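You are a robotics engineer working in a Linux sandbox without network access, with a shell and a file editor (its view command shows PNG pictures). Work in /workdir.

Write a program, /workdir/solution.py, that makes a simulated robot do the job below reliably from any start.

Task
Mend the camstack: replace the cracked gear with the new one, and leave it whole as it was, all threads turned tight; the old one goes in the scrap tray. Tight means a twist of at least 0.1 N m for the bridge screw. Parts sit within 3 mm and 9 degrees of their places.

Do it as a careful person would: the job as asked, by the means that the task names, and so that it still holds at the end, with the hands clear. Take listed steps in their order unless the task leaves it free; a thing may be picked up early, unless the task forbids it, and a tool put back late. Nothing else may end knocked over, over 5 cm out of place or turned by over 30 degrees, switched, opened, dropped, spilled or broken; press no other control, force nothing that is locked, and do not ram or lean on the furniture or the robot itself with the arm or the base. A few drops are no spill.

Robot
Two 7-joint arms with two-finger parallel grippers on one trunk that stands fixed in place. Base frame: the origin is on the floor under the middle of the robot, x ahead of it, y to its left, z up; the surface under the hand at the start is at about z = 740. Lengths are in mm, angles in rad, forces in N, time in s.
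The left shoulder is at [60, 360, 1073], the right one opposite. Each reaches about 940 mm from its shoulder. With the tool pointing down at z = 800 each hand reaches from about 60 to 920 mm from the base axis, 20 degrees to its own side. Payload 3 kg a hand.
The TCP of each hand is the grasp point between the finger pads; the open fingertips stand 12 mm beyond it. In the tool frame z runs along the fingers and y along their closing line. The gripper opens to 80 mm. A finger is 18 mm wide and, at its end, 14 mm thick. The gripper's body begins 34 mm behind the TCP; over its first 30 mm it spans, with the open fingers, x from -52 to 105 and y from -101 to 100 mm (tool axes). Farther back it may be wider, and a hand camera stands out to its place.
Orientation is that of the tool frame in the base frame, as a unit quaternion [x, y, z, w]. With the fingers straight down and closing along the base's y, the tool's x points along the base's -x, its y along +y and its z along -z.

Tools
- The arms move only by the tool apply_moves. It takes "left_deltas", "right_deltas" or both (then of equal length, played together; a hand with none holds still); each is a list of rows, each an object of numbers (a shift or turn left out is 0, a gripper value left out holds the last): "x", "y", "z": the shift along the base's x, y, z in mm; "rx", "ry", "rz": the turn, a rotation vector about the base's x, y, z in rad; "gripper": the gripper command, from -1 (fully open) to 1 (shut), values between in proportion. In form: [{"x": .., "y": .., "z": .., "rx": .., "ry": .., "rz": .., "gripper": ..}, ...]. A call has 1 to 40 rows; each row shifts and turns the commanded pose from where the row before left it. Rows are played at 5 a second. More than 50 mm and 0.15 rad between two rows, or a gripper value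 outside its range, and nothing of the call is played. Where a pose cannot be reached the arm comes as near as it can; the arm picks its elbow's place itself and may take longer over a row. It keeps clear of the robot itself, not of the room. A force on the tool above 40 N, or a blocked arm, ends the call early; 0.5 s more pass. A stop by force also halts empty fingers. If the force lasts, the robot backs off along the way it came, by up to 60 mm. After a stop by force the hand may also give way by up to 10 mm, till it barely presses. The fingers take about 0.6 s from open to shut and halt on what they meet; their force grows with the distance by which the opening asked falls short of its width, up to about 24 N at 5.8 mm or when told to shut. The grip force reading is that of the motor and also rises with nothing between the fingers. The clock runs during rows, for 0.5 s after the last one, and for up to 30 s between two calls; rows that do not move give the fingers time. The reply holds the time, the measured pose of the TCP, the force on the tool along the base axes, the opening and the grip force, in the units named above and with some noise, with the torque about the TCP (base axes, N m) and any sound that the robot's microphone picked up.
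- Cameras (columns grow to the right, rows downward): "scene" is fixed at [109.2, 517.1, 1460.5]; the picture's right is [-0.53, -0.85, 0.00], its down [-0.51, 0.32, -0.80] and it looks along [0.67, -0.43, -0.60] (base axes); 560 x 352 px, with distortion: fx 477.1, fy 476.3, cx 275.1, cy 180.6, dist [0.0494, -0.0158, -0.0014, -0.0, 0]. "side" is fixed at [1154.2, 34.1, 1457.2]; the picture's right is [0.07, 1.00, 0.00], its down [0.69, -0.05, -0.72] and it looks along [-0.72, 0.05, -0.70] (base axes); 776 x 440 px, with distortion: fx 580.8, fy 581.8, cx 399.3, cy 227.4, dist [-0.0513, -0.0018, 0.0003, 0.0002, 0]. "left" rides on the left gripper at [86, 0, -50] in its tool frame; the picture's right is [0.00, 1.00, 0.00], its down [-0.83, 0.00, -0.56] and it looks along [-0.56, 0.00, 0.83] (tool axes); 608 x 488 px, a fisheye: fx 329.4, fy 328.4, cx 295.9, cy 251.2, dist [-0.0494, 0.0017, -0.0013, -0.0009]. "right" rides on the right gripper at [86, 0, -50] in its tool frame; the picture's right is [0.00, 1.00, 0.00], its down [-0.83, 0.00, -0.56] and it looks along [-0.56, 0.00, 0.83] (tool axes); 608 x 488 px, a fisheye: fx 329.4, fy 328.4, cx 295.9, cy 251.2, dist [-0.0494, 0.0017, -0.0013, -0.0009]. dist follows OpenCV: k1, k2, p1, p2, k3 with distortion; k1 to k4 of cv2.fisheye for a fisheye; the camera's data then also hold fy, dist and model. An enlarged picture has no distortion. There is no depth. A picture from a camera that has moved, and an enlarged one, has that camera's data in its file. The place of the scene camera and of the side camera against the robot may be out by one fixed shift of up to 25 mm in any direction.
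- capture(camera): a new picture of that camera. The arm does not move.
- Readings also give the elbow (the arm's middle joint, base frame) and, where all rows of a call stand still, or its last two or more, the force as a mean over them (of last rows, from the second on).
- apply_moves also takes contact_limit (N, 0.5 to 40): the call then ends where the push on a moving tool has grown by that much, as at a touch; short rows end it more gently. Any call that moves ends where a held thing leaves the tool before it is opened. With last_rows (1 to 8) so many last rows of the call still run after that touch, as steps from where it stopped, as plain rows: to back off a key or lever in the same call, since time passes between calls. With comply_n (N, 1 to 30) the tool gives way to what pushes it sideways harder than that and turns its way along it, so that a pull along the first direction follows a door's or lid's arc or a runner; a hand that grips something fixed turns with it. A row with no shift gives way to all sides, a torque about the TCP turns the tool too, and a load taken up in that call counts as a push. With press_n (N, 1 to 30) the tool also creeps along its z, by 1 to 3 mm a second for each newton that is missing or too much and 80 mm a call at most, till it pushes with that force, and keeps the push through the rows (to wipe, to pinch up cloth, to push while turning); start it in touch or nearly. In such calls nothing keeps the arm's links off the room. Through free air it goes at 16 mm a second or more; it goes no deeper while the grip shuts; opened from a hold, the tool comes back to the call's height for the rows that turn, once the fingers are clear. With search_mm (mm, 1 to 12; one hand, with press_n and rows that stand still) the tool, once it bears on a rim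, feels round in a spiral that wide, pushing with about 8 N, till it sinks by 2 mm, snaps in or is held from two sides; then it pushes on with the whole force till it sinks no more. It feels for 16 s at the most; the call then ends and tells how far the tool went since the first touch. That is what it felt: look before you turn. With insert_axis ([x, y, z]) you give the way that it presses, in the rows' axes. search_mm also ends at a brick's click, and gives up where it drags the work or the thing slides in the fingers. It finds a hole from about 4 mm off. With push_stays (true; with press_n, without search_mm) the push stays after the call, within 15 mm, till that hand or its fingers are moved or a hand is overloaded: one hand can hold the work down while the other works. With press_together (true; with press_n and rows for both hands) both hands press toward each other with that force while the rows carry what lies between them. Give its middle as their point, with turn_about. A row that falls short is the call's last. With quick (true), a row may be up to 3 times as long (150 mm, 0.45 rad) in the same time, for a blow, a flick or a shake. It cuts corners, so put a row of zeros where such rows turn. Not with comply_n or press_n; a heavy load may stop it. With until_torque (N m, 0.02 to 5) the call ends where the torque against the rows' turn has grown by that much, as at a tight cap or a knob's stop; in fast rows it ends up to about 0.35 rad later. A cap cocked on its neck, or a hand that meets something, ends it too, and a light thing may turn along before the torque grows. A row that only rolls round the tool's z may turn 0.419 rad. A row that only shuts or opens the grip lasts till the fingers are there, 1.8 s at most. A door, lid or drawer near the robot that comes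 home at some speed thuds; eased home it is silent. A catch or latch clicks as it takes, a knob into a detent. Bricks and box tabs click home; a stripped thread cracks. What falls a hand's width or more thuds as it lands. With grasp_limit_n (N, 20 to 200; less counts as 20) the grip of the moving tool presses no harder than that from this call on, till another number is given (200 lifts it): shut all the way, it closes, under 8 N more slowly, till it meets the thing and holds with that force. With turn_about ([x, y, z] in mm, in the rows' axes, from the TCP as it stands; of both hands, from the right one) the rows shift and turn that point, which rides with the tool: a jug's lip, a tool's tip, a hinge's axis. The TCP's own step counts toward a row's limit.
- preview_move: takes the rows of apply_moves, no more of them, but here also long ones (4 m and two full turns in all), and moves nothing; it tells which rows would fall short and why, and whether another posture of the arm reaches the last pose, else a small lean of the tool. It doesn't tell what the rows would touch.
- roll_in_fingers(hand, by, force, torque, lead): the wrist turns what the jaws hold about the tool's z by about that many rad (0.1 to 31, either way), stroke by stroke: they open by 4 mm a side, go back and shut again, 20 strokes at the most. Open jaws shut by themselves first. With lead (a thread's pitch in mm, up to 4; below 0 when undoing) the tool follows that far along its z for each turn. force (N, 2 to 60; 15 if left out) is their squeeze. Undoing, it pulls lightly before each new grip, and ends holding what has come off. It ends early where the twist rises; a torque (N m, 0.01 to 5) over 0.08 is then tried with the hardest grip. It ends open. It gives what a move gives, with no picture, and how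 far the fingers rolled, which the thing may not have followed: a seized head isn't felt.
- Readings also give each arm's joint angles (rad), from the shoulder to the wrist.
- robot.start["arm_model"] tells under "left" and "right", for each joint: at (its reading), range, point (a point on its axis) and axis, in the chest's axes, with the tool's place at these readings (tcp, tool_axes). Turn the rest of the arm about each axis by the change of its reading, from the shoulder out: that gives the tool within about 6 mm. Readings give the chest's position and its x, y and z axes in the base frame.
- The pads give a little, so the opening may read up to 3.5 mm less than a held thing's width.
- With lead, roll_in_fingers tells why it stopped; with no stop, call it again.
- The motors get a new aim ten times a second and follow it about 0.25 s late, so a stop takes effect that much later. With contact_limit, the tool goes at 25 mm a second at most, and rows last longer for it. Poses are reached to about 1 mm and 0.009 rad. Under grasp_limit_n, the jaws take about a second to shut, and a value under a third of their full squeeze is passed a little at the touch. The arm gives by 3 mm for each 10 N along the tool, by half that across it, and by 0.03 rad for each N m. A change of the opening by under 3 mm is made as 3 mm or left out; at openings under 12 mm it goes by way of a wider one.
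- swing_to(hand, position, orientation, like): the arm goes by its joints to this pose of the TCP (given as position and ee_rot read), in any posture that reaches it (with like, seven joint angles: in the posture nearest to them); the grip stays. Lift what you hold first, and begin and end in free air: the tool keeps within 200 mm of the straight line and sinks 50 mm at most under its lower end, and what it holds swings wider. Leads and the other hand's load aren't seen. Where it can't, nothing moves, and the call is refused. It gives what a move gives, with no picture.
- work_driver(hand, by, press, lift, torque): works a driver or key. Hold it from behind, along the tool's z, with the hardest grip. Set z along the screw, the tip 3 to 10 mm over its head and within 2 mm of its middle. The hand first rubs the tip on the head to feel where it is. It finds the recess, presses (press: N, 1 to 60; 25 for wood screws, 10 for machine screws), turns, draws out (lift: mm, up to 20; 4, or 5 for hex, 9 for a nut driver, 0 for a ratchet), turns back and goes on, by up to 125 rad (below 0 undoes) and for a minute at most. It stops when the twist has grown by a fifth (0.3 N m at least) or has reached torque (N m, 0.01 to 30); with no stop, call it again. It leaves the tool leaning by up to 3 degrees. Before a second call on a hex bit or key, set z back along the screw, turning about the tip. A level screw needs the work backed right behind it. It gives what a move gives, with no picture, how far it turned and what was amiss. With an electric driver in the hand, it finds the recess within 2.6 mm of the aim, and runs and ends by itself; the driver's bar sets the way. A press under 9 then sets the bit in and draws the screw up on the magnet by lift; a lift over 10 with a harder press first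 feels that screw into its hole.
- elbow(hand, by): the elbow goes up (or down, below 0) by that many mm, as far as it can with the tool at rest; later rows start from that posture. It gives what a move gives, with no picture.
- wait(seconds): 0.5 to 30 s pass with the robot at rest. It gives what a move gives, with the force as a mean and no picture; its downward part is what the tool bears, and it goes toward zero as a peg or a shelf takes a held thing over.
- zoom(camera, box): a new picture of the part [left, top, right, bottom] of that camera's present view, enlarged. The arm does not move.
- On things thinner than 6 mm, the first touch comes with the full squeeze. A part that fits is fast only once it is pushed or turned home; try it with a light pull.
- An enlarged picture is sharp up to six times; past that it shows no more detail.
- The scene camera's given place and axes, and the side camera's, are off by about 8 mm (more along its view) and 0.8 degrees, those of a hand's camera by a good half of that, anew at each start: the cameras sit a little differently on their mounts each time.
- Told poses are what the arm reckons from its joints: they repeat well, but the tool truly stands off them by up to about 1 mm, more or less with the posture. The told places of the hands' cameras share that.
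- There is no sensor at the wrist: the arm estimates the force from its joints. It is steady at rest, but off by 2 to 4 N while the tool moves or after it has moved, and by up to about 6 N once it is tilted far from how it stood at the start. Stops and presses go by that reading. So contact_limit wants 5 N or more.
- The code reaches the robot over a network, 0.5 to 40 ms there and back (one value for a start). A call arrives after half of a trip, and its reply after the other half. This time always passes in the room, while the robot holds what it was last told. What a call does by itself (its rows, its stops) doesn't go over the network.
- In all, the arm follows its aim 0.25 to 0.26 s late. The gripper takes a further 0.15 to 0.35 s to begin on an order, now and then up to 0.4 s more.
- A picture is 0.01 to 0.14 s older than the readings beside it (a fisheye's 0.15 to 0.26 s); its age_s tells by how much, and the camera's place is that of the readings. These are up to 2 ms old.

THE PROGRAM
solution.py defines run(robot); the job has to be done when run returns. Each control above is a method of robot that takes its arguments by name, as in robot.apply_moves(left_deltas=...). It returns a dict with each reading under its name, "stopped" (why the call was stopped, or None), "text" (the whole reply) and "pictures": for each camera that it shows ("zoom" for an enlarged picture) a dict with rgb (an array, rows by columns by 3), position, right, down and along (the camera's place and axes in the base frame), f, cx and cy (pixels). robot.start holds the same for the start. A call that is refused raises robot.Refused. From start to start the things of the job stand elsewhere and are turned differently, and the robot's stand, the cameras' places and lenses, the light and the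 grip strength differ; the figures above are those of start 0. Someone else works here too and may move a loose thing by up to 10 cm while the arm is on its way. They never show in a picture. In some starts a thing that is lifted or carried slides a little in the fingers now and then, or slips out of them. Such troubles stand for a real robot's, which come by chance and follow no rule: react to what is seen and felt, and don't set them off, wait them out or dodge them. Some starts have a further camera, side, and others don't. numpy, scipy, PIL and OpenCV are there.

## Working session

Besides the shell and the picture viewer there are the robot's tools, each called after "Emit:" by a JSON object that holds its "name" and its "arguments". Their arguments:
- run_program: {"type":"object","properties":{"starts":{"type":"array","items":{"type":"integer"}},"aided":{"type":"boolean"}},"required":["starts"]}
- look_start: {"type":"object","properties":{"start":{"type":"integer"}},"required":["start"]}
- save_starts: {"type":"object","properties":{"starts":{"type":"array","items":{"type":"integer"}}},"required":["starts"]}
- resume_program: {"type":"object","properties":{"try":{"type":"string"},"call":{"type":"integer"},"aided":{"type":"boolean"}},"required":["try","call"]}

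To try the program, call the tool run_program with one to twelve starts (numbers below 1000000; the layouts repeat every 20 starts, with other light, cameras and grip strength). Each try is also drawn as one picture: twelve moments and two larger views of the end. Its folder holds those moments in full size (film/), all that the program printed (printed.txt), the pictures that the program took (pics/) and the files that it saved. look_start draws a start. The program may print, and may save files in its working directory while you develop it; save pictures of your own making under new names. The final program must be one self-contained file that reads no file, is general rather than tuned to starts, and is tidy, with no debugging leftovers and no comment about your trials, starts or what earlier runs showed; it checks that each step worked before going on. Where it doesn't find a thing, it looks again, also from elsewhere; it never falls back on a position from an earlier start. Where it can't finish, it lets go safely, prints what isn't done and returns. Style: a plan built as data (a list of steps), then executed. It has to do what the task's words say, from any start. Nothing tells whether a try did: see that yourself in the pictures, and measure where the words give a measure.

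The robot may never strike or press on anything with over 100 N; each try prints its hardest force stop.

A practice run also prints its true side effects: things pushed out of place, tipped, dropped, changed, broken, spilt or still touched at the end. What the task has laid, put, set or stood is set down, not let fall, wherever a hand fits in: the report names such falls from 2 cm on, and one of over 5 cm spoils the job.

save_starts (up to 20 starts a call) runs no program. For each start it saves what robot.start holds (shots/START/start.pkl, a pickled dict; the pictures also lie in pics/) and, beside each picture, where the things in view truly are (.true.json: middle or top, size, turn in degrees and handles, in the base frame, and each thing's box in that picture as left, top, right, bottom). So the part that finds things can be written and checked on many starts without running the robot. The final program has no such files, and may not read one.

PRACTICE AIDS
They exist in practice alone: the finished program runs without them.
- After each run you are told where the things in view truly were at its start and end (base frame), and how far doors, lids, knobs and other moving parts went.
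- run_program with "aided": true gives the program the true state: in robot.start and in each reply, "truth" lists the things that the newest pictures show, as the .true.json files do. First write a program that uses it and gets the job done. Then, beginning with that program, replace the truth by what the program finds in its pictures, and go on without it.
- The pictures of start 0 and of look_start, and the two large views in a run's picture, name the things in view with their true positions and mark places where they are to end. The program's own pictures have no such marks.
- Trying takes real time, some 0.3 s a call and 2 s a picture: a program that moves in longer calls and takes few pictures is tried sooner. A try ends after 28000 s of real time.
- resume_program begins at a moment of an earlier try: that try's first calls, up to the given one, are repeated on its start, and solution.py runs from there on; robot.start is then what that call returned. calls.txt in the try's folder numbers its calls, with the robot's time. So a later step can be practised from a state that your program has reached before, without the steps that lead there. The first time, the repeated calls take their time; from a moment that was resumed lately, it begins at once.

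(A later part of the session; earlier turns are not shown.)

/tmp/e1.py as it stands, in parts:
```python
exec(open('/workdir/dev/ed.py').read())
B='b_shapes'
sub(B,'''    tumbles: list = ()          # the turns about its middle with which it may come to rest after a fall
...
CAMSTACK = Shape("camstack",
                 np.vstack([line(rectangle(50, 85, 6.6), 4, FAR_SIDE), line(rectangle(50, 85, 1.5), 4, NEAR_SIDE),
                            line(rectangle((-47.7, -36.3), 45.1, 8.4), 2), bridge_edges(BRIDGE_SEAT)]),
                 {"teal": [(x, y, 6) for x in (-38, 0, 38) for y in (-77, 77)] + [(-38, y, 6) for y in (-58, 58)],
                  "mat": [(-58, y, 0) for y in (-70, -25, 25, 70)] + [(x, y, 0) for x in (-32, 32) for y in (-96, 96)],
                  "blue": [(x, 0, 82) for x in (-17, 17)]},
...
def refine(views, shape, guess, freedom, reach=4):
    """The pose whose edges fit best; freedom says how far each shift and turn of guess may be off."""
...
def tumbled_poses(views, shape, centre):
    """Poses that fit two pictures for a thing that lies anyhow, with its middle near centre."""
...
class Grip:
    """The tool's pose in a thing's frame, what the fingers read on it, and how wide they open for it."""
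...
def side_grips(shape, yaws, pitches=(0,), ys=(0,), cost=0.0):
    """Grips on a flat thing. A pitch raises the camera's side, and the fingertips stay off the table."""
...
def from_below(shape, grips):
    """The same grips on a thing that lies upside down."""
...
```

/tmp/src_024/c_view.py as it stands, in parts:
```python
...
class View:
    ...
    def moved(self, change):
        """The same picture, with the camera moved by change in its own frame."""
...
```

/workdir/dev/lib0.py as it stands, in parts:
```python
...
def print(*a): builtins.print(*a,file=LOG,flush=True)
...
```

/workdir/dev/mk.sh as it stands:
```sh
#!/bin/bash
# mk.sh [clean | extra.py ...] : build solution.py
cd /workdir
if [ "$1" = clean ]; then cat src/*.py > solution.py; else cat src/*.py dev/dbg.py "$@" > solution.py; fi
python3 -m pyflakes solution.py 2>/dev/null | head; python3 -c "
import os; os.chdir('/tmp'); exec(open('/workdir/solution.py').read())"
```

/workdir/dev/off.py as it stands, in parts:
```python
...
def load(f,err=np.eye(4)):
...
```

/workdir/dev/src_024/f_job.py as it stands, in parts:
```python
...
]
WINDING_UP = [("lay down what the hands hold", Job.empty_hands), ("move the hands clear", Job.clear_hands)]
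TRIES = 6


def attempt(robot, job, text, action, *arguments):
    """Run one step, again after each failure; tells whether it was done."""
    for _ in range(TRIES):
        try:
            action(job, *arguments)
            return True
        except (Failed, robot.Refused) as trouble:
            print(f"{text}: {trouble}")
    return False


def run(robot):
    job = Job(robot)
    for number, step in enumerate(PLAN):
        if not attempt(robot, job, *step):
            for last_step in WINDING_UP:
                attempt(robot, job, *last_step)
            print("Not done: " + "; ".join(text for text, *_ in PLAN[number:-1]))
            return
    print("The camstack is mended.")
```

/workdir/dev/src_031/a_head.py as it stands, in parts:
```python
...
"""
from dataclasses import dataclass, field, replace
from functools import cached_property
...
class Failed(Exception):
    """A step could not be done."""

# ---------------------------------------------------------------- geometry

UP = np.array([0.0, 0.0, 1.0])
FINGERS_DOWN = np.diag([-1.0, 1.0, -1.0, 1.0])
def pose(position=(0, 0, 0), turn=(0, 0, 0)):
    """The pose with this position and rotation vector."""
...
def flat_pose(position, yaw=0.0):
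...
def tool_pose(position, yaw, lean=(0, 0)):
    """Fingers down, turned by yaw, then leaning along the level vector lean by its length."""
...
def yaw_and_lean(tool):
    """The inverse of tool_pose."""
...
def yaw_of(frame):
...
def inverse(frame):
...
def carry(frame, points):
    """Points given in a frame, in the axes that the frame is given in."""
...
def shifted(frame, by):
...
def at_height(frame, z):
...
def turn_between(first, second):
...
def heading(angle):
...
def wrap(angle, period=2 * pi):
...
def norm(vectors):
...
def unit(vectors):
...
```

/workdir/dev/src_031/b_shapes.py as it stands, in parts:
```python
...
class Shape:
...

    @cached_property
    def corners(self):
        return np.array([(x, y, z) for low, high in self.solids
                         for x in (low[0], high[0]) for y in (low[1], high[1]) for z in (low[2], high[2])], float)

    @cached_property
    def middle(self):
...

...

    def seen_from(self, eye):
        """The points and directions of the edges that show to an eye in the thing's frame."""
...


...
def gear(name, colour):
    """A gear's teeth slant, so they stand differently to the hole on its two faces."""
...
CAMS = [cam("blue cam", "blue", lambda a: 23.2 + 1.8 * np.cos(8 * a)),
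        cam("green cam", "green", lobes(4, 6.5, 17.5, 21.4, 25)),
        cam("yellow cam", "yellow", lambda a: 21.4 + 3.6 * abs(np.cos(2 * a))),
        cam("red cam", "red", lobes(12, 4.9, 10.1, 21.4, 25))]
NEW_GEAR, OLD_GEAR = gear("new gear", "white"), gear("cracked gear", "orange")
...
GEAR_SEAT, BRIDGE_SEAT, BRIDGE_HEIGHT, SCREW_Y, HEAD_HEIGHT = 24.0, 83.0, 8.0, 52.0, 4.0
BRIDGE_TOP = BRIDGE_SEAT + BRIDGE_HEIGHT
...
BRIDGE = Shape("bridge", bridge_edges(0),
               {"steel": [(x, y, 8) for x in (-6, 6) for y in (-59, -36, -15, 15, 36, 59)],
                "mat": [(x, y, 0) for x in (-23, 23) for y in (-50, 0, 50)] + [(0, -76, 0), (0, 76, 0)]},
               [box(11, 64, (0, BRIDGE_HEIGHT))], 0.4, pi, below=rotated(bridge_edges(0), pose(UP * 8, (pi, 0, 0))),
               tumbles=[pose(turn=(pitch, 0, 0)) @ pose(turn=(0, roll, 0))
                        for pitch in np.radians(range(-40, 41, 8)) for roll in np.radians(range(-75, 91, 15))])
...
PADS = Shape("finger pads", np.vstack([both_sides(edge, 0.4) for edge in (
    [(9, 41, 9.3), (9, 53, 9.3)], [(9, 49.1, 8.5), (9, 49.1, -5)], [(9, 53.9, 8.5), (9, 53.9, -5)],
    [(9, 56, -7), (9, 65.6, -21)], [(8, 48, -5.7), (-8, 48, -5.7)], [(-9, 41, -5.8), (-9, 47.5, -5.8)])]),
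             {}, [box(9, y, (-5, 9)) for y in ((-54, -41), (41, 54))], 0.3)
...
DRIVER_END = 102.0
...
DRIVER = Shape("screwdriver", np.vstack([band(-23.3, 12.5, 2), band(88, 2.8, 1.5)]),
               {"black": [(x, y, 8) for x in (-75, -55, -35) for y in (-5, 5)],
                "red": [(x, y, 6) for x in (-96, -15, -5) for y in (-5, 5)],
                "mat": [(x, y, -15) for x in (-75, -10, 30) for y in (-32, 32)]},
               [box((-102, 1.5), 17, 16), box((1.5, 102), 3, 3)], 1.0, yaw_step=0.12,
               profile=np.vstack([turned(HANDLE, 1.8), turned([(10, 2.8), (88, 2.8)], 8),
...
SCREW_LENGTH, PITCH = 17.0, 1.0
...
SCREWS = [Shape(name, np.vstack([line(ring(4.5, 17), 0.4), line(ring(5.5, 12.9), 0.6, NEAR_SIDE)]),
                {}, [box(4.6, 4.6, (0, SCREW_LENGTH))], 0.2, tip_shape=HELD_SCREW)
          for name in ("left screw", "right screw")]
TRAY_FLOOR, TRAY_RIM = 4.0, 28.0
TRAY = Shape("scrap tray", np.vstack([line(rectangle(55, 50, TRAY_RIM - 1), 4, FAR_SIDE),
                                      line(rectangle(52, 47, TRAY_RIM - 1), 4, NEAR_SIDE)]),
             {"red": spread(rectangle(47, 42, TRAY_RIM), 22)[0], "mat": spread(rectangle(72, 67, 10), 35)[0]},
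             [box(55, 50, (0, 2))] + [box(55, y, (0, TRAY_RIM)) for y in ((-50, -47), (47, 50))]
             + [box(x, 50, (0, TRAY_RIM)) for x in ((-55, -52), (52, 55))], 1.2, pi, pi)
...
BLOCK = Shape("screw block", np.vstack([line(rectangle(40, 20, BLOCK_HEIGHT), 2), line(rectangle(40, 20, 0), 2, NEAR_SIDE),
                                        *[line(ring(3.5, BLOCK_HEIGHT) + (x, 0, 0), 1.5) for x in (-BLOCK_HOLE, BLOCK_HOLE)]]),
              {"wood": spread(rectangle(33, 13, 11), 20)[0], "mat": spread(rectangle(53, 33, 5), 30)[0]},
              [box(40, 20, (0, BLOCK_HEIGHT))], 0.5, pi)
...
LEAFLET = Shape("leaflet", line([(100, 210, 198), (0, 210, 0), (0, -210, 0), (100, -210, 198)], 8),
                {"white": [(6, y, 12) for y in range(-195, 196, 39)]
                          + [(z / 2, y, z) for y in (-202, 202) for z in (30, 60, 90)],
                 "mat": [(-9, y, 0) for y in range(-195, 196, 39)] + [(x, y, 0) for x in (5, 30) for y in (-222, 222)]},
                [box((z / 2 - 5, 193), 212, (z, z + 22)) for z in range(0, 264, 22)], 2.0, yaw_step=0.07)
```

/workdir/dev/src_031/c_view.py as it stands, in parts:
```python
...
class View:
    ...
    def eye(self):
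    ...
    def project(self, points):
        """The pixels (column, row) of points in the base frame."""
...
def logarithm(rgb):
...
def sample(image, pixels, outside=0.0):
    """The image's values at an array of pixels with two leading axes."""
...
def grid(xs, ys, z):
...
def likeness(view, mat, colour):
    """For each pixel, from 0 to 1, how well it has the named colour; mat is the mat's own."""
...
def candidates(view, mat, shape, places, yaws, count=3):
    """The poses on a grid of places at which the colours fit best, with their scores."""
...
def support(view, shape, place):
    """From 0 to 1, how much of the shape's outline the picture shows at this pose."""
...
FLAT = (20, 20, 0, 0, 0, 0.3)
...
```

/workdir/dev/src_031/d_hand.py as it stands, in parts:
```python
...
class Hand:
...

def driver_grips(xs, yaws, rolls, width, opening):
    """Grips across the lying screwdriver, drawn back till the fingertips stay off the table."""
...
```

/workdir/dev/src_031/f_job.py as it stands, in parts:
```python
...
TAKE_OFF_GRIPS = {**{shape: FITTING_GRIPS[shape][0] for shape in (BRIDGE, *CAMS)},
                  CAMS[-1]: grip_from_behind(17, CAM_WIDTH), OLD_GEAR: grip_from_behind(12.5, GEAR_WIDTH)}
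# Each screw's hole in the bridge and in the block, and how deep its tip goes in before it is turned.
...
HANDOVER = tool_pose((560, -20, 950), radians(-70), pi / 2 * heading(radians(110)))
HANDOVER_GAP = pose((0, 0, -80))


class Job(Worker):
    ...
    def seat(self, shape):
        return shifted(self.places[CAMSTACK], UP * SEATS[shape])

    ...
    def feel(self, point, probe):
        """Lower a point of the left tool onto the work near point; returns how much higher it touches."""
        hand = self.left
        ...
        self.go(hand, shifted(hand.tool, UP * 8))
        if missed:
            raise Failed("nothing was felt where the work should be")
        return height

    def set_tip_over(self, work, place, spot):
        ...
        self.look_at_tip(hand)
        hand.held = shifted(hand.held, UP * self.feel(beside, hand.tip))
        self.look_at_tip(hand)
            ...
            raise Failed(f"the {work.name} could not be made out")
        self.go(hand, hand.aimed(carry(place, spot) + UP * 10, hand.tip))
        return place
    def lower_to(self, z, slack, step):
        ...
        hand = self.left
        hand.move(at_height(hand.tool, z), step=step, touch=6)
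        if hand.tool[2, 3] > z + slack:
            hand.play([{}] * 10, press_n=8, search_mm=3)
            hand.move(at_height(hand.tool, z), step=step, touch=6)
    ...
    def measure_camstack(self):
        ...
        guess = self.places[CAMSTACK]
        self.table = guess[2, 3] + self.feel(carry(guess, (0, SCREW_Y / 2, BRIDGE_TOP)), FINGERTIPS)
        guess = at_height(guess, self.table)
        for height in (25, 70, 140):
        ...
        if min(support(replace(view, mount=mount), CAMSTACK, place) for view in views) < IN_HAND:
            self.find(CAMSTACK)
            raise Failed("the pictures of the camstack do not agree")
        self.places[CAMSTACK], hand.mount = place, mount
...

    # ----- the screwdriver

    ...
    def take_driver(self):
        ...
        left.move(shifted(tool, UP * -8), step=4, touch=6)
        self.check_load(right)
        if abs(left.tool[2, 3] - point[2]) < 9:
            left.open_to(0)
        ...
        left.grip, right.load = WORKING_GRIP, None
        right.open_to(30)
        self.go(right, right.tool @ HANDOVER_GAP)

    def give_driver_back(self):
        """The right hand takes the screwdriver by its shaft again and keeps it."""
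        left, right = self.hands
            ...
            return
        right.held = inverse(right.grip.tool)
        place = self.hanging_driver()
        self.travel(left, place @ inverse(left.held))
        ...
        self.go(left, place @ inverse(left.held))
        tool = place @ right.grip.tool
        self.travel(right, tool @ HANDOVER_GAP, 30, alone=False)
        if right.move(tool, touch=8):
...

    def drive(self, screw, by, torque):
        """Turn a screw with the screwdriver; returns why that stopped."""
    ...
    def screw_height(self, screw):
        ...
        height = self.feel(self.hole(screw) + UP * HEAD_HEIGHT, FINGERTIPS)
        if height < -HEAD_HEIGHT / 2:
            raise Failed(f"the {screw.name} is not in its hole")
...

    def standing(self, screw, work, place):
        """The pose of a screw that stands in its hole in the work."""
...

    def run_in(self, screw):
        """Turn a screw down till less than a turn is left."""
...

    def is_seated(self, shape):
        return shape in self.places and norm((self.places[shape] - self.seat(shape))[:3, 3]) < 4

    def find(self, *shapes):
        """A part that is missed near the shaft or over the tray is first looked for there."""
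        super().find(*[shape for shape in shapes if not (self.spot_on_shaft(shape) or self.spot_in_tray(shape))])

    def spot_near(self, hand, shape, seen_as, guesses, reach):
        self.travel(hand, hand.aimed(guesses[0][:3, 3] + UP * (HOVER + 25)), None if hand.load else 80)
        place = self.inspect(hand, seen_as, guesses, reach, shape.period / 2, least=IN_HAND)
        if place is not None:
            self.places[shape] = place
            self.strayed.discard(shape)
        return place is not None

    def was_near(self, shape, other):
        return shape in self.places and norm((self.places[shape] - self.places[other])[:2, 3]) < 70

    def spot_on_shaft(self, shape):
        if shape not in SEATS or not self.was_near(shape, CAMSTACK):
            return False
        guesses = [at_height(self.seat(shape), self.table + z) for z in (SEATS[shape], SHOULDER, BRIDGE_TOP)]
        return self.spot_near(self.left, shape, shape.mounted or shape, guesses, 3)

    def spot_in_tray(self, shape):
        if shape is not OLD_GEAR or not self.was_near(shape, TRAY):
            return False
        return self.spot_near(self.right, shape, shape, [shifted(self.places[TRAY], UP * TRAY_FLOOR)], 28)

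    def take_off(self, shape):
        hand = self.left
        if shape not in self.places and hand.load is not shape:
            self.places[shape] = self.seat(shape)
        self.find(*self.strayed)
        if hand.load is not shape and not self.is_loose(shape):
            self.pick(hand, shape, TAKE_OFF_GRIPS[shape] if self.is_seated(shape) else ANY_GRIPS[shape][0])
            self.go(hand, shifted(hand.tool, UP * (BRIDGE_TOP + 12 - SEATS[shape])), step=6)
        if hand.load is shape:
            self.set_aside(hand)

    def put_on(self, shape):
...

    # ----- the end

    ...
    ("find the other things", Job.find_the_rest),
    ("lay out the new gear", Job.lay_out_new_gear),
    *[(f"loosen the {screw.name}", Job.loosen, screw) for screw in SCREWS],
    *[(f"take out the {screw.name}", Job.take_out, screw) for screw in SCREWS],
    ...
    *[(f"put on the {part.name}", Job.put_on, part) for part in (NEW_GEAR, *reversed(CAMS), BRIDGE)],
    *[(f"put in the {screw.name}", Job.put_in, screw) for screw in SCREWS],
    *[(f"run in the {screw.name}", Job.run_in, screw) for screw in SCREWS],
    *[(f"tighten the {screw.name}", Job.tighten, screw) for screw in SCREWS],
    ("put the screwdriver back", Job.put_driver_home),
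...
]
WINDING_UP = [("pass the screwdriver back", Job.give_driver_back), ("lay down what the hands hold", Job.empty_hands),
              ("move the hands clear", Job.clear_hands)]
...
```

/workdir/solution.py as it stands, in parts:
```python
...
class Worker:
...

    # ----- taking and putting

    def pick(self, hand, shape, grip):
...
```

```bash
cd /workdir; cat > dev/ed.py <<'E'
def P(f): return f if '/' in f else f'/workdir/src/{f}.py'
def sub(f,a,b,n=1):
    f=P(f); s=open(f).read(); assert s.count(a)>=1,(f,a); open(f,'w').write(s.replace(a,b) if n==0 else s.replace(a,b,n))
def between(f,a,b,new):
    f=P(f); s=open(f).read(); i=s.index(a); j=s.index(b,i) if b else len(s); open(f,'w').write(s[:i]+new+s[j:])
E
cat >> /tmp/e1.py <<'E'
between(D,'def grip_from_behind','',  '''def grip_from_behind(shape, height):
    """Takes a part that lies too deep on the shaft for the palm: leaning, between the two posts."""
    width = FITTING_GRIPS[shape][0].width
    return Grip(tool_pose((-7, 0, height), pi, (radians(40), 0)), width, width + 4)


ALL_ROUND = range(0, 360, 15)
SHAFT_GRIPS = driver_grips([20], [0], [0], 5, 24) + driver_grips([20], [0], [6, -6, 12, -12, 17, -17], 5, 18)
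WORKING_GRIP = Grip(pose((PALM - DRIVER_END, 0, 0), (0, pi / 2, 0)), 33, 54)
SCREW_GRIP = Grip(pose(UP * (SCREW_LENGTH + 6.5)) @ FINGERS_DOWN, 9.5, 20)
# The first of a part's fitting grips brings it back to the shaft turned as it was.
FITTING_GRIPS = {BRIDGE: side_grips(BRIDGE, [-90]) + side_grips(BRIDGE, [90], cost=12),
                 **{gear: side_grips(gear, ALL_ROUND) for gear in GEARS},
                 **{cam: side_grips(cam, [-90]) + side_grips(cam, [0, 90, 180], cost=12) for cam in CAMS}}
TURNING_GRIPS = {part: from_below(part, FITTING_GRIPS[part]) for part in (*CAMS, *GEARS)}
DISC_GRIPS = {**{gear: side_grips(gear, ALL_ROUND, range(0, 41, 5)) for gear in GEARS},
              **{cam: side_grips(cam, range(0, 360, 45), range(0, 46, 15)) for cam in CAMS}}
ANY_GRIPS = {DRIVER: SHAFT_GRIPS + driver_grips([-55, -72], [0, 180], [0, 8, -8, 16, -16, 21, -21, 25, -25], 33, 44),
             BRIDGE: side_grips(BRIDGE, [-90, 90], range(0, 46, 15), (0, 28, -28, 54, -54)),
             **{part: grips + from_below(part, grips) for part, grips in DISC_GRIPS.items()}}

''')
sub(D,"PALM = 34.0          # behind the TCP\n","PALM = 34.0          # behind the TCP\nPAD_GIVE = 1.2       # the opening reads this much less than a held thing's width\n")
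sub(B,'NEW_GEAR, OLD_GEAR = gear(','GEARS = NEW_GEAR, OLD_GEAR = gear(')
sub(D,'''    @property
    def hull(self):''','''    @property
    def wide_open(self):
        """The opening at which the fingers hide least, unless they hold something."""
        return None if self.load else 80

    @property
    def hull(self):''')
sub('a_head','''    """A step could not be done."""
''','''    """A step could not be done."""


class Lost(Failed):
    """A thing could not be found, so there is no use in trying the step again."""
''')
E
python3 /tmp/e1.py
cat > src/e_worker.py <<'E'
# ---------------------------------------------------------------- finding and moving things

WORK_AREA = (np.arange(330, 1010, 5), np.arange(-500, 540, 5))
LOOKOUTS = [("left", (590, 230, 1090), 0), ("right", (620, -230, 1090), 0), ("left", (680, 20, 1070), -90),
            ("right", (680, -120, 1070), 90), ("left", (500, 200, 1050), -160), ("right", (500, -200, 1050), 160)]
BOTH_REACH = (540, 20)
HOVER = 90.0       # the hand looks at a thing from this far before it takes it
CARRY = 115.0      # on the way, everything stays this high over the table
LEAST_BEND = 0.22  # things are set aside where the wrist stays bent by this much
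SEEN = 0.6         # this much of an outline has to show,
IN_HAND = 0.45     # or this much where fingers or other things hide some of it;
CERTAIN = 0.72     # with this much no other guess is tried
SLIDES = [pose((0, 0, out), (0, tilt, 0)) for out in (0, 3, 6) for tilt in (0, 0.08, -0.08, 0.2, -0.2)]
TILTS = [(0, 0, 0), (0, 0.08, 0), (0, -0.08, 0), (0.08, 0, 0), (-0.08, 0, 0), (0, 0.16, 0), (0, -0.16, 0)]


class Worker:
    """Finds things on the table, takes them and puts them down."""

    def __init__(self, robot):
        readings = dict(robot.start)
        self.left, self.right = self.hands = [Hand(robot, name, readings) for name in ("left", "right")]
        self.table = 740.0
        self.places = {}         # where the things lie that no hand holds
        self.strayed = set()     # those that may no longer be there
        self.missed = Counter()  # how often each grip has failed

    def other(self, hand):
        return self.right if hand is self.left else self.left

    def holder(self, shape):
        return next((hand for hand in self.hands if hand.load is shape), None)

    def is_on_shaft(self, shape):
        return shape in self.places and norm((self.places[shape] - self.places[FRAME])[:2, 3]) < 8

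    def is_upside_down(self, shape):
        hand = self.holder(shape)
        return (FINGERS_DOWN @ hand.held if hand else self.places[shape])[2, 2] < 0

    def on_table(self, shape, place):
        """The nearest pose in which the thing lies flat on the table."""
        return flat_pose((*place[:2, 3], self.table), yaw_of(place)) @ (shape.flip if place[2, 2] < 0 else shape.lying)

    def lies_flat(self, shape, place):
        return norm(carry(place, shape.corners) - carry(self.on_table(shape, place), shape.corners)).max() < 5

    # ----- room

    def clearance(self, points, ignoring=()):
        """The distance from the points to the nearest thing."""
        gaps = [99.0]
        for shape, place in self.places.items():
            if shape not in ignoring and shape not in self.strayed:
                local = carry(inverse(place), points)
                gaps += [norm(local - np.clip(local, low, high)).min() for low, high in shape.solids]
        return min(gaps)

    def merit(self, hand, tool, opening, ignoring=()):
        """How good a pose is for taking or leaving a thing; None if the hand cannot go there."""
        headroom = carry(tool, HAND_BODY)[:, 2].min() - self.table
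        if headroom < 2.5 or carry(tool, fingers(opening))[:, 2].min() < self.table or not hand.reaches(tool):
            return None
        hull = np.vstack([HAND_BODY, fingers(opening)])
        room = self.clearance(np.vstack([carry(tool, hull - UP * back) for back in (0, 20, 40, 65, HOVER)]), ignoring)
        if room < 2.5:
            return None
        return min(room, headroom, 12) - 25 * norm(yaw_and_lean(tool)[1]) - abs(hand.wrist_angle(tool))

    def best_target(self, hand, held, opening, targets, ignoring=()):
        """Of poses for a held thing, the one at which the hand has most room, or None."""
        return best((self.merit(hand, target @ inverse(held), opening, ignoring), target) for target in targets)

    def best_grip(self, shape, hands, grips, targets=None):
        """The best hand and grip for a lying thing that also serve at one of the targets, or None."""
        rated = [(self.merit(hand, self.places[shape] @ grip.tool, grip.opening, [shape]), hand, grip)
                 for hand in hands for grip in grips]
        rated = [(merit - grip.cost - 6 * self.missed[grip] - 20 * bool(hand.load), hand, grip)
                 for merit, hand, grip in rated if merit is not None]
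        for _, hand, grip in sorted(rated, key=lambda choice: -choice[0]):
            if not targets or self.best_target(hand, inverse(grip.tool), grip.width + 6, targets, [shape]) is not None:
                return hand, grip
        return None

    # ----- moving about

    def go(self, hand, goal, **how):
        arrived = hand.move(goal, **how) or not hand.readings["stopped"] and hand.move(goal, **how)
        stopped = hand.readings["stopped"]
        self.check_loads()
        if not arrived:
            if not stopped:
                self.untangle(hand)
            raise Failed(f"the {hand.name} hand did not get to its aim ({stopped or 'it fell short'})")

    def untangle(self, hand):
        """Lift the hand clear and swing the arm out of a posture in which its joints are at their ends."""
        hand.move(at_height(hand.tool, hand.parked[2, 3]))
        if carry(hand.tool, hand.hull)[:, 2].min() > self.table + CARRY + 50:
            hand.swing(hand.parked)

    def check_loads(self):
        if "left the tool" in (self.left.readings["stopped"] or ""):
            self.left.call("wait", seconds=1.5)
        for hand in self.hands:
            if hand.load and hand.width < 0.6 * hand.grip.width:
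                shape, hand.load = hand.load, None
                self.places[shape] = hand.tool @ hand.held
                self.strayed.add(shape)
                hand.open_to(hand.grip.opening)
                raise Failed(f"the {shape.name} has left the fingers")

    def travel(self, hand, goal, opening=None, alone=True):
        """Go up, across and down to goal, after the other hand has made way."""
        if alone:
            self.park(self.other(hand))
        hull, start = hand.hull, hand.tool
        if norm((goal - start)[:2, 3]) < 10 and norm(turn_between(start, goal)) < 0.05:
            return self.go(hand, goal, opening=opening)
        height = self.table + CARRY - min((hull @ tool[2, :3]).min() for tool in hand.path(start, goal))
        first, last = [at_height(tool, max(tool[2, 3], height)) for tool in (start, goal)]
        for detour in (0, 70, 140):
            route = [first, shifted(first, (-detour, 0, 0)), shifted(last, (-detour, 0, 0)), last]
            poses = [tool for a, b in zip(route, route[1:]) for tool in hand.path(a, b)[1:-1]]
            if not poses or self.clearance(np.vstack([carry(tool, hull) for tool in poses])) > 8:
                break
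        route = [start, *route, goal]
        for before, tool in zip(route, route[1:]):
            if not np.allclose(before, tool):
                self.go(hand, tool, opening=opening)

    def park(self, hand):
        if norm((hand.tool - hand.parked)[:3, 3]) > 30:
            self.travel(hand, hand.parked, alone=False)

    def clear_hands(self):
        for hand in self.hands:
            self.park(hand)

    # ----- looking at what is known

    def inspect(self, hand, shape, guesses, reach, swing, axes=np.eye(3)[:2], freedom=FLAT, least=SEEN):
        """The thing's pose near one of the guesses, from an enlarged picture, or None if it is not there."""
        view = hand.zoom(np.vstack([carry(guess, shape.corners) for guess in guesses]), reach)
        found = None
        for guess in guesses:
            place = refine([view], shape, search(view, shape, guess, reach, swing, axes), freedom)
            score = support(view, shape, place)
            if score > least:
                found, least = place, score + 0.02
            if score > CERTAIN:
                break
        return found

    def calibrate(self, name):
        """Measure how a hand's camera sits on its mount, from where the finger pads show in its picture."""
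        hand = getattr(self, name)
        tool, camera = hand.tool, hand.tool @ hand.mount
        guesses = [shifted(tool, depth * camera[:3, 2]) for depth in sorted(range(-36, 37, 3), key=abs)]
        place = self.inspect(hand, PADS, guesses, 18, 0, camera[:3, :2].T, (5, 5, 5, 0, 0, 0.02), CERTAIN)
        if place is None:
            self.go(hand, shifted(tool, (0, 40 * hand.side, 0)), opening=80)
            raise Failed("the finger pads could not be made out")
        hand.mount = inverse(place) @ camera

    def look_again(self, hand, shape):
        """Measure a thing from close by, and give up the present aim if it has been moved."""
        before = self.places[shape]
        if self.is_on_shaft(shape):
            place = self.inspect(hand, shape.mounted or shape, [before], 2, 0.05, least=IN_HAND)
        else:
            least = SEEN if self.lies_flat(shape, before) else IN_HAND
            place = self.inspect(hand, shape, [before], 6 + 6 * shape.grain, 0.2, least=least)
        if place is None:
            self.strayed.add(shape)
            raise Failed(f"the {shape.name} is not where it was")
        self.places[shape] = at_height(place, before[2, 3])

    def look_in_hand(self, hand):
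        """Measure how the load sits in the fingers, which always hold it midway between them."""
        tool = hand.tool
        freedom = (3, 3, 3, 0, 0.05, 0.05) if hand.load is DRIVER else (5, 5, 5, 0.1, 0.1, 0.2)
        guesses = [tool @ slide @ hand.held for slide in SLIDES]
        place = self.inspect(hand, hand.load, guesses, 6, 0.12, tool[:3, :2].T, freedom, IN_HAND)
        if place is not None:
            held = inverse(tool) @ place
            hand.held = shifted(held, (0, -carry(held, hand.grip.tool[:3, 3])[1], 0))

    def look_at_tip(self, hand):
        """Measure where the tip of a load that is held from behind has got to, across the tool's axis."""
        tool, before = hand.tool, hand.tip
        guesses = [tool @ pose(turn=tilt) @ pose(before) for tilt in TILTS]
        swing = 0.35 if hand.load is DRIVER else 0
        place = self.inspect(hand, hand.load.tip_shape, guesses, 8, swing, tool[:3, :2].T, (2, 2, 0, 0.1, 0.1, swing),
                             IN_HAND)
        if place is None:
            raise Failed(f"the tip of the {hand.load.name} could not be made out")
        tip = carry(inverse(tool), place[:3, 3])
        hand.held = pose(turn=np.cross(unit(before), unit(tip))) @ hand.held
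        hand.held = shifted(hand.held, tip - hand.tip)

    # ----- searching

    def overviews(self, lookouts):
        """Goes from one lookout to the next, and yields the hand and its picture there."""
        for name, position, yaw in lookouts:
            hand = getattr(self, name)
            self.travel(hand, tool_pose(position, radians(yaw)), hand.wide_open)
            yield hand, hand.capture()

    def colour_maps(self, view, shape):
        mat = grid(range(470, 820, 5), range(-300, 300, 5), self.table)
        mat = np.nanmedian(sample(logarithm(view.rgb), view.project(mat), np.nan), axis=(0, 1))
        return {colour: likeness(view, mat, colour) for colour in shape.patches}

    def spot(self, hand, view, shape):
        """Search a whole picture for a thing that lies flat on the table; tells whether it was found."""
        yaws = shape.yaws(0.5 if shape in (LEAFLET, CAMSTACK) else shape.period / 2)
        yaws += yaw_of(self.places.get(shape, pose()))
        for score, guess in candidates(view, self.colour_maps(view, shape), shape, grid(*WORK_AREA, self.table), yaws, 3):
            if score > 0.4:
                place = self.inspect(hand, shape, [guess], 12 + 8 * shape.grain, min(shape.yaw_step, shape.period / 2))
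                if place is not None:
                    self.places[shape] = self.on_table(shape, place)
                    self.strayed.discard(shape)
                    return True
        return False

    def survey(self, shapes):
        """Look for things from one lookout after another; returns those that were not found."""
        for hand, view in self.overviews(LOOKOUTS):
            shapes = [shape for shape in shapes if not self.spot(hand, view, shape)]
            if not shapes:
                break
        return shapes

    def examine(self, shape, centre):
        """Look from two sides for a thing that lies anyhow, with its middle near centre; tells whether it is there."""
        point = centre[:3, 3]
        for back, hand in product((0, 60, 120), self.hands if point[1] > -80 else self.hands[::-1]):
            tools = [hand.aimed(point + (-back, 0, 120), turn=turn) for turn in (-0.9, 0.9)]
            if all(self.merit(hand, tool, 80) is not None for tool in tools):
                break
        else:
            return False
        views = []
        for tool in tools:
            self.travel(hand, tool, hand.wide_open)
            views.append(hand.zoom(carry(centre, shape.corners - shape.middle), 22))
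        score, place = max(((np.mean([support(view, shape, place) for view in views]), place)
                            for place in tumbled_poses(views, shape, centre)), key=lambda pair: pair[0])
        if score < (IN_HAND if shape.blank else SEEN) or self.clearance(carry(place, [shape.middle]), [FRAME]) == 0:
            return False
        self.places[shape] = self.on_table(shape, place) if self.lies_flat(shape, place) else place
        self.strayed.discard(shape)
        return True

    def hunt(self, shape):
        """Search for a thing that may have fallen, and may lie on or among others; tells whether it was found."""
        last = self.places[shape][:3, 3]
        for _, view in self.overviews(sorted(LOOKOUTS, key=lambda lookout: norm(last - lookout[1]))):
            maps = self.colour_maps(view, shape)
            maps["mat"] = 1 - np.max([image for colour, image in maps.items() if colour != "mat"], axis=0)
            if LEAFLET in self.places:
                hidden = np.int32(view.project(carry(self.places[LEAFLET], LEAFLET.edges[:, :3])))
                for image in maps.values():
                    cv2.fillConvexPoly(image, cv2.convexHull(hidden), 0)
            spots = grid(*WORK_AREA, self.table + 6)
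            for score, guess in candidates(view, maps, shape, spots, shape.yaws(shape.period / 2), 4):
                if score > 0.3 and self.examine(shape, at_height(guess, self.table + 18)):
                    return True
        return False

    def find(self, shape):
        fallen = shape in self.places and shape.tumbles
        if not any(self.hunt(shape) if fallen else not self.survey([shape]) for _ in range(2)):
            raise Lost(f"the {shape.name} is nowhere to be seen")

    def find_strayed(self):
        while self.strayed:
            self.find(min(self.strayed, key=lambda shape: (bool(shape.tumbles), shape.name)))

    # ----- taking and putting

    def pick(self, hand, shape, grip):
        if hand.load:
            self.set_aside(hand)
        back = pose((0, 0, -HOVER))
        self.travel(hand, self.places[shape] @ grip.tool @ back, grip.opening + 7)
        self.missed[grip] += 1
        self.look_again(hand, shape)
        tool = self.places[shape] @ grip.tool
        self.go(hand, tool @ pose((0, 0, -45)), opening=grip.opening)
        hand.move(tool, touch=16 if self.is_on_shaft(shape) else 8)
        if norm((hand.tool - tool)[:3, 3]) < 3:
            hand.open_to(0)
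        if abs(hand.width - grip.width) > 3:
            self.strayed.add(shape)
            hand.open_to(grip.opening)
            self.go(hand, hand.tool @ back)
            raise Failed(f"the fingers did not get hold of the {shape.name}")
        self.missed.clear()
        hand.load, hand.grip = shape, grip
        hand.held = inverse(hand.tool) @ self.places.pop(shape)

    def let_go(self, hand):
        """Open the fingers a little and draw them back."""
        self.places[hand.load] = hand.tool @ hand.held
        hand.load = None
        hand.open_to(hand.width + 7)
        self.go(hand, hand.tool @ pose((0, 0, -HOVER)), step=25)

    def put(self, hand, target):
        """Set the load down at target, or on whatever bears it a little above that."""
        shape = hand.load
        self.travel(hand, shifted(target @ inverse(hand.held), UP * 40))
        self.look_in_hand(hand)
        tool = target @ inverse(hand.held)
        if hand.move(shifted(tool, UP * 10), step=5, touch=6):
            hand.move(shifted(tool, UP * -6), step=2, touch=6)
        self.check_loads()
        if hand.tool[2, 3] > tool[2, 3] + 8:
            self.go(hand, shifted(tool, UP * 60))
            self.strayed.update(thing for thing in (*ANY_GRIPS, BLOCK, TRAY)
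                                if thing in self.places and not self.is_on_shaft(thing))
            raise Failed(f"something is in the way of the {shape.name}")
        self.let_go(hand)
        self.places[shape] = target
        self.look_again(hand, shape)

    def set_aside(self, hand):
        """Put the load on a free spot of the table, where the hand that will want it can take it again."""
        shape, place = hand.load, hand.tool @ hand.held
        resting, yaw = shape.lying, yaw_of(place)
        if shape is DRIVER:
            user, grips, near, yaw = self.right, SHAFT_GRIPS, (620, -280), pi / 2
        elif self.is_upside_down(shape):
            user, grips, near, resting = self.right, TURNING_GRIPS[shape], BOTH_REACH, shape.flip
        elif shape is OLD_GEAR:
            user, grips, near = self.right, FITTING_GRIPS[shape], BOTH_REACH
        else:
            user, grips = self.left, FITTING_GRIPS[shape]
            near = self.places[FRAME][:2, 3] + (-160, 130) if hand is user else BOTH_REACH
        spots = grid(*WORK_AREA, self.table)[26::4, ::4].reshape(-1, 3)
        for spot, turn in product(spots[np.argsort(norm(spots[:, :2] - near))], (0, 0.4, 0.8, -0.8, 1.6, -1.6)):
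            target = flat_pose(spot, yaw + hand.side * turn) @ resting
            tool = target @ inverse(hand.held)
            if hand.reaches(tool) and hand.wrist_bend(tool) > LEAST_BEND \
                    and self.clearance(carry(target, shape.footprint)) > 36 \
                    and self.merit(hand, tool, hand.grip.opening) is not None \
                    and any(self.merit(user, target @ grip.tool, grip.opening + 8) is not None
                            for grip in grips if not grip.cost):
                return self.put(hand, target)
        raise Failed(f"there is no room for the {shape.name}")

    def empty_hands(self):
        for hand in self.hands:
            if hand.load:
                self.set_aside(hand)

    def drag(self, shape):
        """Press the fingertips on a thing that no grip fits, and draw it off what it leans on, toward more room."""
        place = self.places[shape]
        normal = place[:3, 2] * np.sign(place[2, 2])
        top = carry(place, shape.middle) + UP * min(shape.middle[2] / max(normal[2], 0.1), 26)
        tools = [tool_pose(top, yaw, -lean * heading(yaw)) @ pose((0, 0, -FINGERTIP))
                 for yaw in np.radians(ALL_ROUND) for lean in (0, 0.35, 0.7)]
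        choice = best((self.merit(hand, tool, 0, [shape]), (hand, tool)) for hand in self.hands for tool in tools)
        if choice is None:
            raise Failed(f"no hand can get at the {shape.name}")
        hand, tool = choice
        points = carry(place, shape.footprint)
        way = best((self.clearance(points + 35 * way + UP * 8, [shape]) + 40 * way @ normal - 3 * way[0], way)
                   for way in (np.r_[heading(yaw), 0] for yaw in np.radians(ALL_ROUND)))
        if hand.load:
            self.set_aside(hand)
        self.travel(hand, tool @ pose((0, 0, -HOVER)), 0)
        self.go(hand, tool @ pose((0, 0, -25)))
        hand.move(tool @ pose((0, 0, 8)), step=2, touch=6)
        hand.move(shifted(hand.tool, 35 * way), step=3, touch=15)
        self.strayed.add(shape)
        self.go(hand, hand.tool @ pose((0, 0, -HOVER)))
        raise Failed(f"the {shape.name} first had to be drawn clear")

    def move_aside(self, shape):
        """Take a thing in any way, unless a hand has it, and set it aside."""
        if not self.holder(shape):
            hand, grip = self.best_grip(shape, self.hands, ANY_GRIPS[shape]) or self.drag(shape)
            self.pick(hand, shape, grip)
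        self.set_aside(self.holder(shape))

    def take(self, shape, hands, grips, targets=None):
        """Pick a thing up with one of these hands and grips; if none serves where it is, it is first set aside."""
        if self.holder(shape) or not self.best_grip(shape, hands, grips, targets):
            self.move_aside(shape)
        choice = self.best_grip(shape, hands, grips, targets)
        if not choice:
            raise Failed(f"the {shape.name} cannot be taken as it has to be")
        self.pick(choice[0], shape, choice[1])

    def fetch(self, shape, hand, grips):
        """See to it that the hand holds the thing with one of these grips."""
        if hand.load is not shape or hand.grip not in grips:
            self.take(shape, [hand], grips)

    def deliver(self, shape, targets):
        """Put the thing down at the first of these groups of poses that a hand can serve."""
        everywhere = [target for group in targets for target in group]
        hand = self.holder(shape)
        if not hand or self.best_target(hand, hand.held, hand.width + 7, everywhere) is None:
            self.take(shape, self.hands, ANY_GRIPS[shape], everywhere)
            hand = self.holder(shape)
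        for group in targets:
            target = self.best_target(hand, hand.held, hand.width + 7, group)
            if target is not None:
                return self.put(hand, target)
        raise Failed(f"the {shape.name} cannot be put in its place")

    def hand_over(self, giver, place, grip):
        """The other hand takes the giver's load, which is at place, with grip; then both draw back."""
        taker, shape = self.other(giver), giver.load
        tool, back = place @ grip.tool, pose((0, 0, -70))
        self.travel(taker, tool @ back, grip.opening + 6, alone=False)
        if taker.move(tool, touch=8):
            taker.open_to(0)
        if abs(taker.width - grip.width) > 2.5:
            taker.open_to(grip.opening + 6)
            self.go(taker, tool @ back)
            raise Failed(f"the {taker.name} hand did not get hold of the {shape.name}")
        taker.load, taker.grip, taker.held, giver.load = shape, grip, inverse(grip.tool), None
        giver.open_to(giver.grip.opening)
        self.go(giver, giver.tool @ back)
        self.go(taker, tool @ back)
        self.park(giver)

E
cat > /tmp/e2.py <<'E'
exec(open('/workdir/dev/ed.py').read())
sub('a_head','from dataclasses import','from collections import Counter\nfrom dataclasses import')
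sub('a_head','''# ---------------------------------------------------------------- geometry
''','''def best(pairs):
    """Of pairs (rating, choice), the choice that is rated highest; None if none has a rating."""
    return max((pair for pair in pairs if pair[0] is not None), key=lambda pair: pair[0], default=(0, None))[1]


# ---------------------------------------------------------------- geometry
''')
sub('b_shapes','''    @cached_property
    def flip(self):''','''    @cached_property
    def footprint(self):
        return np.vstack([self.corners, self.edges[:, :3]])

    @cached_property
    def flip(self):''')
sub('b_shapes','''    def seen_from(self, eye):''','''    def yaws(self, sweep):
        """The yaws within sweep at which its colours have to be tried."""
        count = int(sweep / self.yaw_step)
        return np.arange(-count, count + 1) * self.yaw_step

    def seen_from(self, eye):''')
F='f_job'
sub(F,'grip_from_behind(17, CAM_WIDTH), OLD_GEAR: grip_from_behind(12.5, GEAR_WIDTH)}','grip_from_behind(CAMS[-1], 17), OLD_GEAR: grip_from_behind(OLD_GEAR, 12.5)}')
sub(F,'HANDOVER_GAP = pose((0, 0, -80))\n','FACING_HANDOVER = tool_pose((0, 0, 0), radians(20), pi / 2 * heading(radians(-70)))\nFITTING_POSTURE = tool_pose((0, 0, 0), -pi / 2)\n')
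sub(F,'return shifted(self.places[CAMSTACK], UP * SEATS[shape])','return shifted(self.places[FRAME], UP * SEATS[shape])')
sub(F,'''        if missed:
            raise Failed("nothing was felt where the work should be")
        return height
''','''        return None if missed else height
''')
sub(F,'returns how much higher it touches."""','returns how much higher it touches, or None."""')
between(F,'        hand.held = shifted(hand.held, UP * self.feel(beside','        self.go(hand, hand.aimed(carry(place, spot)','''        height = self.feel(beside, hand.tip)
        if height is not None:
            hand.held = shifted(hand.held, UP * height)
            self.look_at_tip(hand)
            place = self.inspect(hand, work, [place], 4, 0.05, least=IN_HAND)
        if height is None or place is None:
            self.strayed.add(work)
            raise Failed(f"the {work.name} is not where it was")
''')
sub(F,'''        hand.move(at_height(hand.tool, z), step=step, touch=6)
        if hand.tool''','''        hand.move(at_height(hand.tool, z), step=step, touch=6)
        self.check_loads()
        if hand.tool''')
sub(F,'''            hand.move(at_height(hand.tool, z), step=step, touch=6)
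        self.check_load(hand)
''','''            hand.move(at_height(hand.tool, z), step=step, touch=6)
            self.check_loads()
''')
sub(F,'''        self.table = guess[2, 3] + self.feel(carry(guess, (0, SCREW_Y / 2, BRIDGE_TOP)), FINGERTIPS)
''','''        height = self.feel(carry(guess, (0, SCREW_Y / 2, BRIDGE_TOP)), FINGERTIPS)
        if height is None:
            self.strayed.add(CAMSTACK)
            raise Failed("the camstack is not where it was seen")
        self.table = guess[2, 3] + height
''')
between(F,'            self.find(CAMSTACK)\n','    # ----- the screwdriver','''            self.strayed.add(CAMSTACK)
            raise Failed("the pictures of the camstack do not agree")
        del self.places[CAMSTACK]
        self.places[FRAME], hand.mount = place, mount
        self.places.update({part: self.seat(part) for part in SEATS if part is not NEW_GEAR})

    def find_the_rest(self):
        for shape in self.survey([LEAFLET, BLOCK, NEW_GEAR, TRAY, DRIVER]):
            if shape is not LEAFLET:
                self.find(shape)

    def find(self, shape):
        """A screw that is missed is looked for in the block."""
        if shape not in SCREWS:
            return super().find(shape)
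        self.find(BLOCK)
        self.places[shape] = self.standing(shape, BLOCK)
        self.travel(self.left, self.places[shape] @ SCREW_GRIP.tool @ pose((0, 0, -HOVER)), self.left.wide_open)
        self.look_again(self.left, shape)
        self.strayed.discard(shape)

    def hunt(self, shape):
        """A part that is missed near the shaft is first looked for on it."""
        if self.holder(DRIVER):
            self.set_aside(self.holder(DRIVER))
        if shape in SEATS and norm((self.places[shape] - self.places[FRAME])[:2, 3]) < 70:
            for z in (SEATS[shape] + shape.middle[2], BRIDGE_TOP):
                if self.examine(shape, shifted(self.places[FRAME], UP * z)):
                    if self.is_seated(shape):
                        self.places[shape] = self.seat(shape)
                    return True
        return super().hunt(shape)

    def set_aside(self, hand):
        """A screw goes into the block, and the screwdriver by way of the right hand."""
        if hand.load in SCREWS:
            self.stand_in(hand.load, BLOCK)
        elif hand.grip is WORKING_GRIP:
            self.give_driver_back()
            super().set_aside(self.right)
        else:
            super().set_aside(hand)

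''')
sub(F,'        self.check_load(right)\n','        self.check_loads()\n')
sub(F,'''        right.open_to(30)
        self.go(right, right.tool @ HANDOVER_GAP)
''','''        right.open_to(30)
        self.go(right, right.tool @ pose((0, 0, -80)))
''')
between(F,'        tool = place @ right.grip.tool\n','    def drive(','''        self.hand_over(left, place, right.grip)

''')
sub(F,'takes the screwdriver by its shaft again and keeps it."""','takes the screwdriver by its shaft again."""')
sub(F,'        right.held = inverse(right.grip.tool)\n','        right.held = inverse(SHAFT_GRIPS[0].tool)\n')
sub(F,'self.hand_over(left, place, right.grip)','self.hand_over(left, place, SHAFT_GRIPS[0])')
sub(F,'''        if height < -HEAD_HEIGHT / 2:''','''        if height is None or height < -HEAD_HEIGHT / 2:''')
between(F,'    def standing(','    def run_in(','''    def standing(self, screw, work):
        """The pose of a screw that stands in its hole in the work."""
        tip = carry(self.places[work], HOLES[screw][work] - UP * HOLE_DEPTHS[work])
        return flat_pose(tip, self.left.easy_yaw(tip))

    def stands_in(self, screw, work):
        return screw in self.places and norm((self.places[screw] - self.standing(screw, work))[:3, 3]) < 5

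    def stand_in(self, screw, work):
        """Set the screw in the left hand into its hole in the work."""
        hand = self.left
        if work is BLOCK:
            self.travel(hand, hand.aimed(self.places[BLOCK][:3, 3] + UP * HOVER))
            self.look_again(hand, BLOCK)
        self.places[work] = self.set_tip_over(work, self.places[work], HOLES[screw][work])
        z = hand.tool[2, 3] - 10 - HOLE_DEPTHS[work]
        if not self.lower_to(z - 4, 6, step=1.5) or hand.tool[2, 3] < z - 1.5:
            self.go(hand, at_height(hand.tool, z + 30), step=6)
            raise Failed(f"the {screw.name} does not go into the {work.name}")
        self.let_go(hand)
        self.places[screw] = self.standing(screw, work)

    def take_out(self, screw):
        """Unscrew a screw and stand it in the block."""
        if screw not in self.places:
            if self.left.load is not screw:
                self.empty_hands()
                self.unscrew(screw)
            self.stand_in(screw, BLOCK)
        self.look_again(self.left, screw)

    def put_in(self, screw):
        """Take a screw from the block and stand it in the bridge."""
        self.put_on(BRIDGE)
        if not self.stands_in(screw, BRIDGE):
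            if self.left.load is not screw:
                self.pick(self.left, screw, SCREW_GRIP)
                self.go(self.left, shifted(self.left.tool, UP * 25), step=6)
            self.stand_in(screw, BRIDGE)
        self.screw_height(screw)

''')
between(F,'    def is_seated(','    # ----- the end','''    def is_seated(self, shape):
        if not self.is_on_shaft(shape):
            return False
        off = inverse(self.seat(shape)) @ self.places[shape]
        twist = abs(wrap(yaw_of(off), shape.period)) * shape.corners.max()
        return norm(off[:3, 3]) < 4 and twist < 3.5 and off[2, 2] > cos(radians(7))

    def lies_free(self, shape):
        place = self.places[shape]
        return self.lies_flat(shape, place) and self.clearance(carry(place, shape.footprint), [shape]) > 15

    def take_off(self, shape):
        """Lift a part off the shaft, and see to it that it lies flat and free on the table."""
        hand = self.left
        if self.is_on_shaft(shape):
            if self.is_seated(shape) and shape in TAKE_OFF_GRIPS:
                grip = TAKE_OFF_GRIPS[shape]
            else:
                grip = nearest_grip(self.places[shape], ANY_GRIPS[shape], FITTING_POSTURE)
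            lift = self.table + BRIDGE_TOP + 12 - carry(self.places[shape], shape.corners)[:, 2].min()
            self.pick(hand, shape, grip)
            self.go(hand, shifted(hand.tool, UP * lift), step=6)
        if self.holder(shape) or not self.lies_free(shape):
            self.move_aside(shape)

    def turn_over(self, shape):
        """The right hand holds out a part that lay upside down, and the left takes it from the other side."""
        left, right = self.hands
        if left.load not in (None, shape):
            self.set_aside(left)
        self.fetch(shape, right, TURNING_GRIPS[shape])
        self.travel(right, HANDOVER)
        self.look_in_hand(right)
        place = right.tool @ right.held
        self.hand_over(right, place, nearest_grip(place, FITTING_GRIPS[shape], FACING_HANDOVER))

    def put_on(self, shape):
        """Lower a part over the shaft as far as the palm allows, and let it slide onto its seat."""
        hand = self.left
        if self.is_seated(shape):
            return
        if self.is_on_shaft(shape):
            self.take_off(shape)
        if self.is_upside_down(shape):
            self.turn_over(shape)
        self.fetch(shape, hand, FITTING_GRIPS[shape])
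        seats = [self.seat(shape) @ flat_pose((0, 0, 0), yaw) for yaw in np.arange(0, 6, shape.period)]
        seat = min(seats, key=lambda place: norm(turn_between(place @ inverse(hand.held), FITTING_POSTURE)))
        above = at_height(seat, self.table + BRIDGE_TOP + 9)
        self.travel(hand, above @ inverse(hand.held))
        self.look_in_hand(hand)
        self.go(hand, above @ inverse(hand.held))
        tool = seat @ inverse(hand.held)
        lowest = max(tool[2, 3] - 1, self.table + BRIDGE_TOP - PALM + 1.5)
        if not self.lower_to(lowest, 3, step=3):
            self.go(hand, above @ inverse(hand.held), step=10)
            self.set_aside(hand)
            raise Failed(f"the {shape.name} does not go onto the shaft")
        self.let_go(hand)
        self.places[shape] = seat
        self.look_again(hand, shape)
        if not self.is_seated(shape):
            raise Failed(f"the {shape.name} is not on its seat")

    def scrap_old_gear(self):
        self.find(TRAY)
        if not self.is_scrapped():
            floor = shifted(self.places[TRAY], UP * TRAY_FLOOR)
            self.deliver(OLD_GEAR, [[floor @ flat_pose((0, 0, 0), yaw) @ side for yaw in np.radians(ALL_ROUND)
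                                     for side in (OLD_GEAR.lying, OLD_GEAR.flip)]])
            self.find(TRAY)
        if not self.is_scrapped():
            raise Failed("the cracked gear does not lie in the tray")

    def is_scrapped(self):
        return OLD_GEAR in self.places and \\
            all(abs(carry(inverse(self.places[TRAY]) @ self.places[OLD_GEAR], OLD_GEAR.middle)) < (32, 28, 17))

''')
sub(F,'''    ("lay out the new gear", Job.lay_out_new_gear),
''','')
sub(F,'''    *[(f"put in the {screw.name}", Job.put_in, screw) for screw in SCREWS],
    *[(f"run in the {screw.name}", Job.run_in, screw) for screw in SCREWS],
''','''    *[(f"{verb} the {screw.name}", action, screw) for screw in SCREWS
      for verb, action in (("put in", Job.put_in), ("run in", Job.run_in))],
''')
between(F,'WINDING_UP = ','',  '''WINDING_UP = [("lay down what the hands hold", Job.empty_hands), ("move the hands clear", Job.clear_hands)]
TRIES = 10


def attempt(robot, job, text, action, *arguments):
    """Run one step, again after each failure; tells whether it was done."""
    for _ in range(TRIES):
        try:
            job.find_strayed()
            action(job, *arguments)
            return True
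        except (Failed, robot.Refused) as trouble:
            print(f"{text}: {trouble}")
            if isinstance(trouble, Lost):
                break
    job.forget_strayed()
    return False


def run(robot):
    job = Job(robot)
    for number, step in enumerate(PLAN):
        if not attempt(robot, job, *step):
            for last_step in WINDING_UP:
                attempt(robot, job, *last_step)
            print("Not done: " + "; ".join(text for text, *_ in PLAN[number:-1]))
            return
    print("The camstack is mended.")
''')
sub('e_worker','''    # ----- taking and putting
''','''    def forget_strayed(self):
        self.strayed.clear()

    # ----- taking and putting
''')
sub('d_hand','def driver_grips(','''def nearest_grip(place, grips, tool):
    """The grip on a thing at place that turns the hand least from how it is turned at tool."""
    return min(grips, key=lambda grip: norm(turn_between(place @ grip.tool, tool)))


def driver_grips(''')
E
python3 /tmp/e2.py; dev/mk.sh clean; grep -n 'CAMSTACK\|check_load(\|is_loose' src/e* src/f*
```

```text
src/e_worker.py:218:        yaws = shape.yaws(0.5 if shape in (LEAFLET, CAMSTACK) else shape.period / 2)
src/f_job.py:75:        guess = self.places[CAMSTACK]
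src/f_job.py:78:            self.strayed.add(CAMSTACK)
src/f_job.py:86:        place, mount = calibration(views, search(views[1], CAMSTACK, guess, 12, 0.06))
src/f_job.py:87:        if min(support(replace(view, mount=mount), CAMSTACK, place) for view in views) < IN_HAND:
src/f_job.py:88:            self.strayed.add(CAMSTACK)
src/f_job.py:90:        del self.places[CAMSTACK]
src/f_job.py:396:    ("find the camstack", Job.find, CAMSTACK),
```

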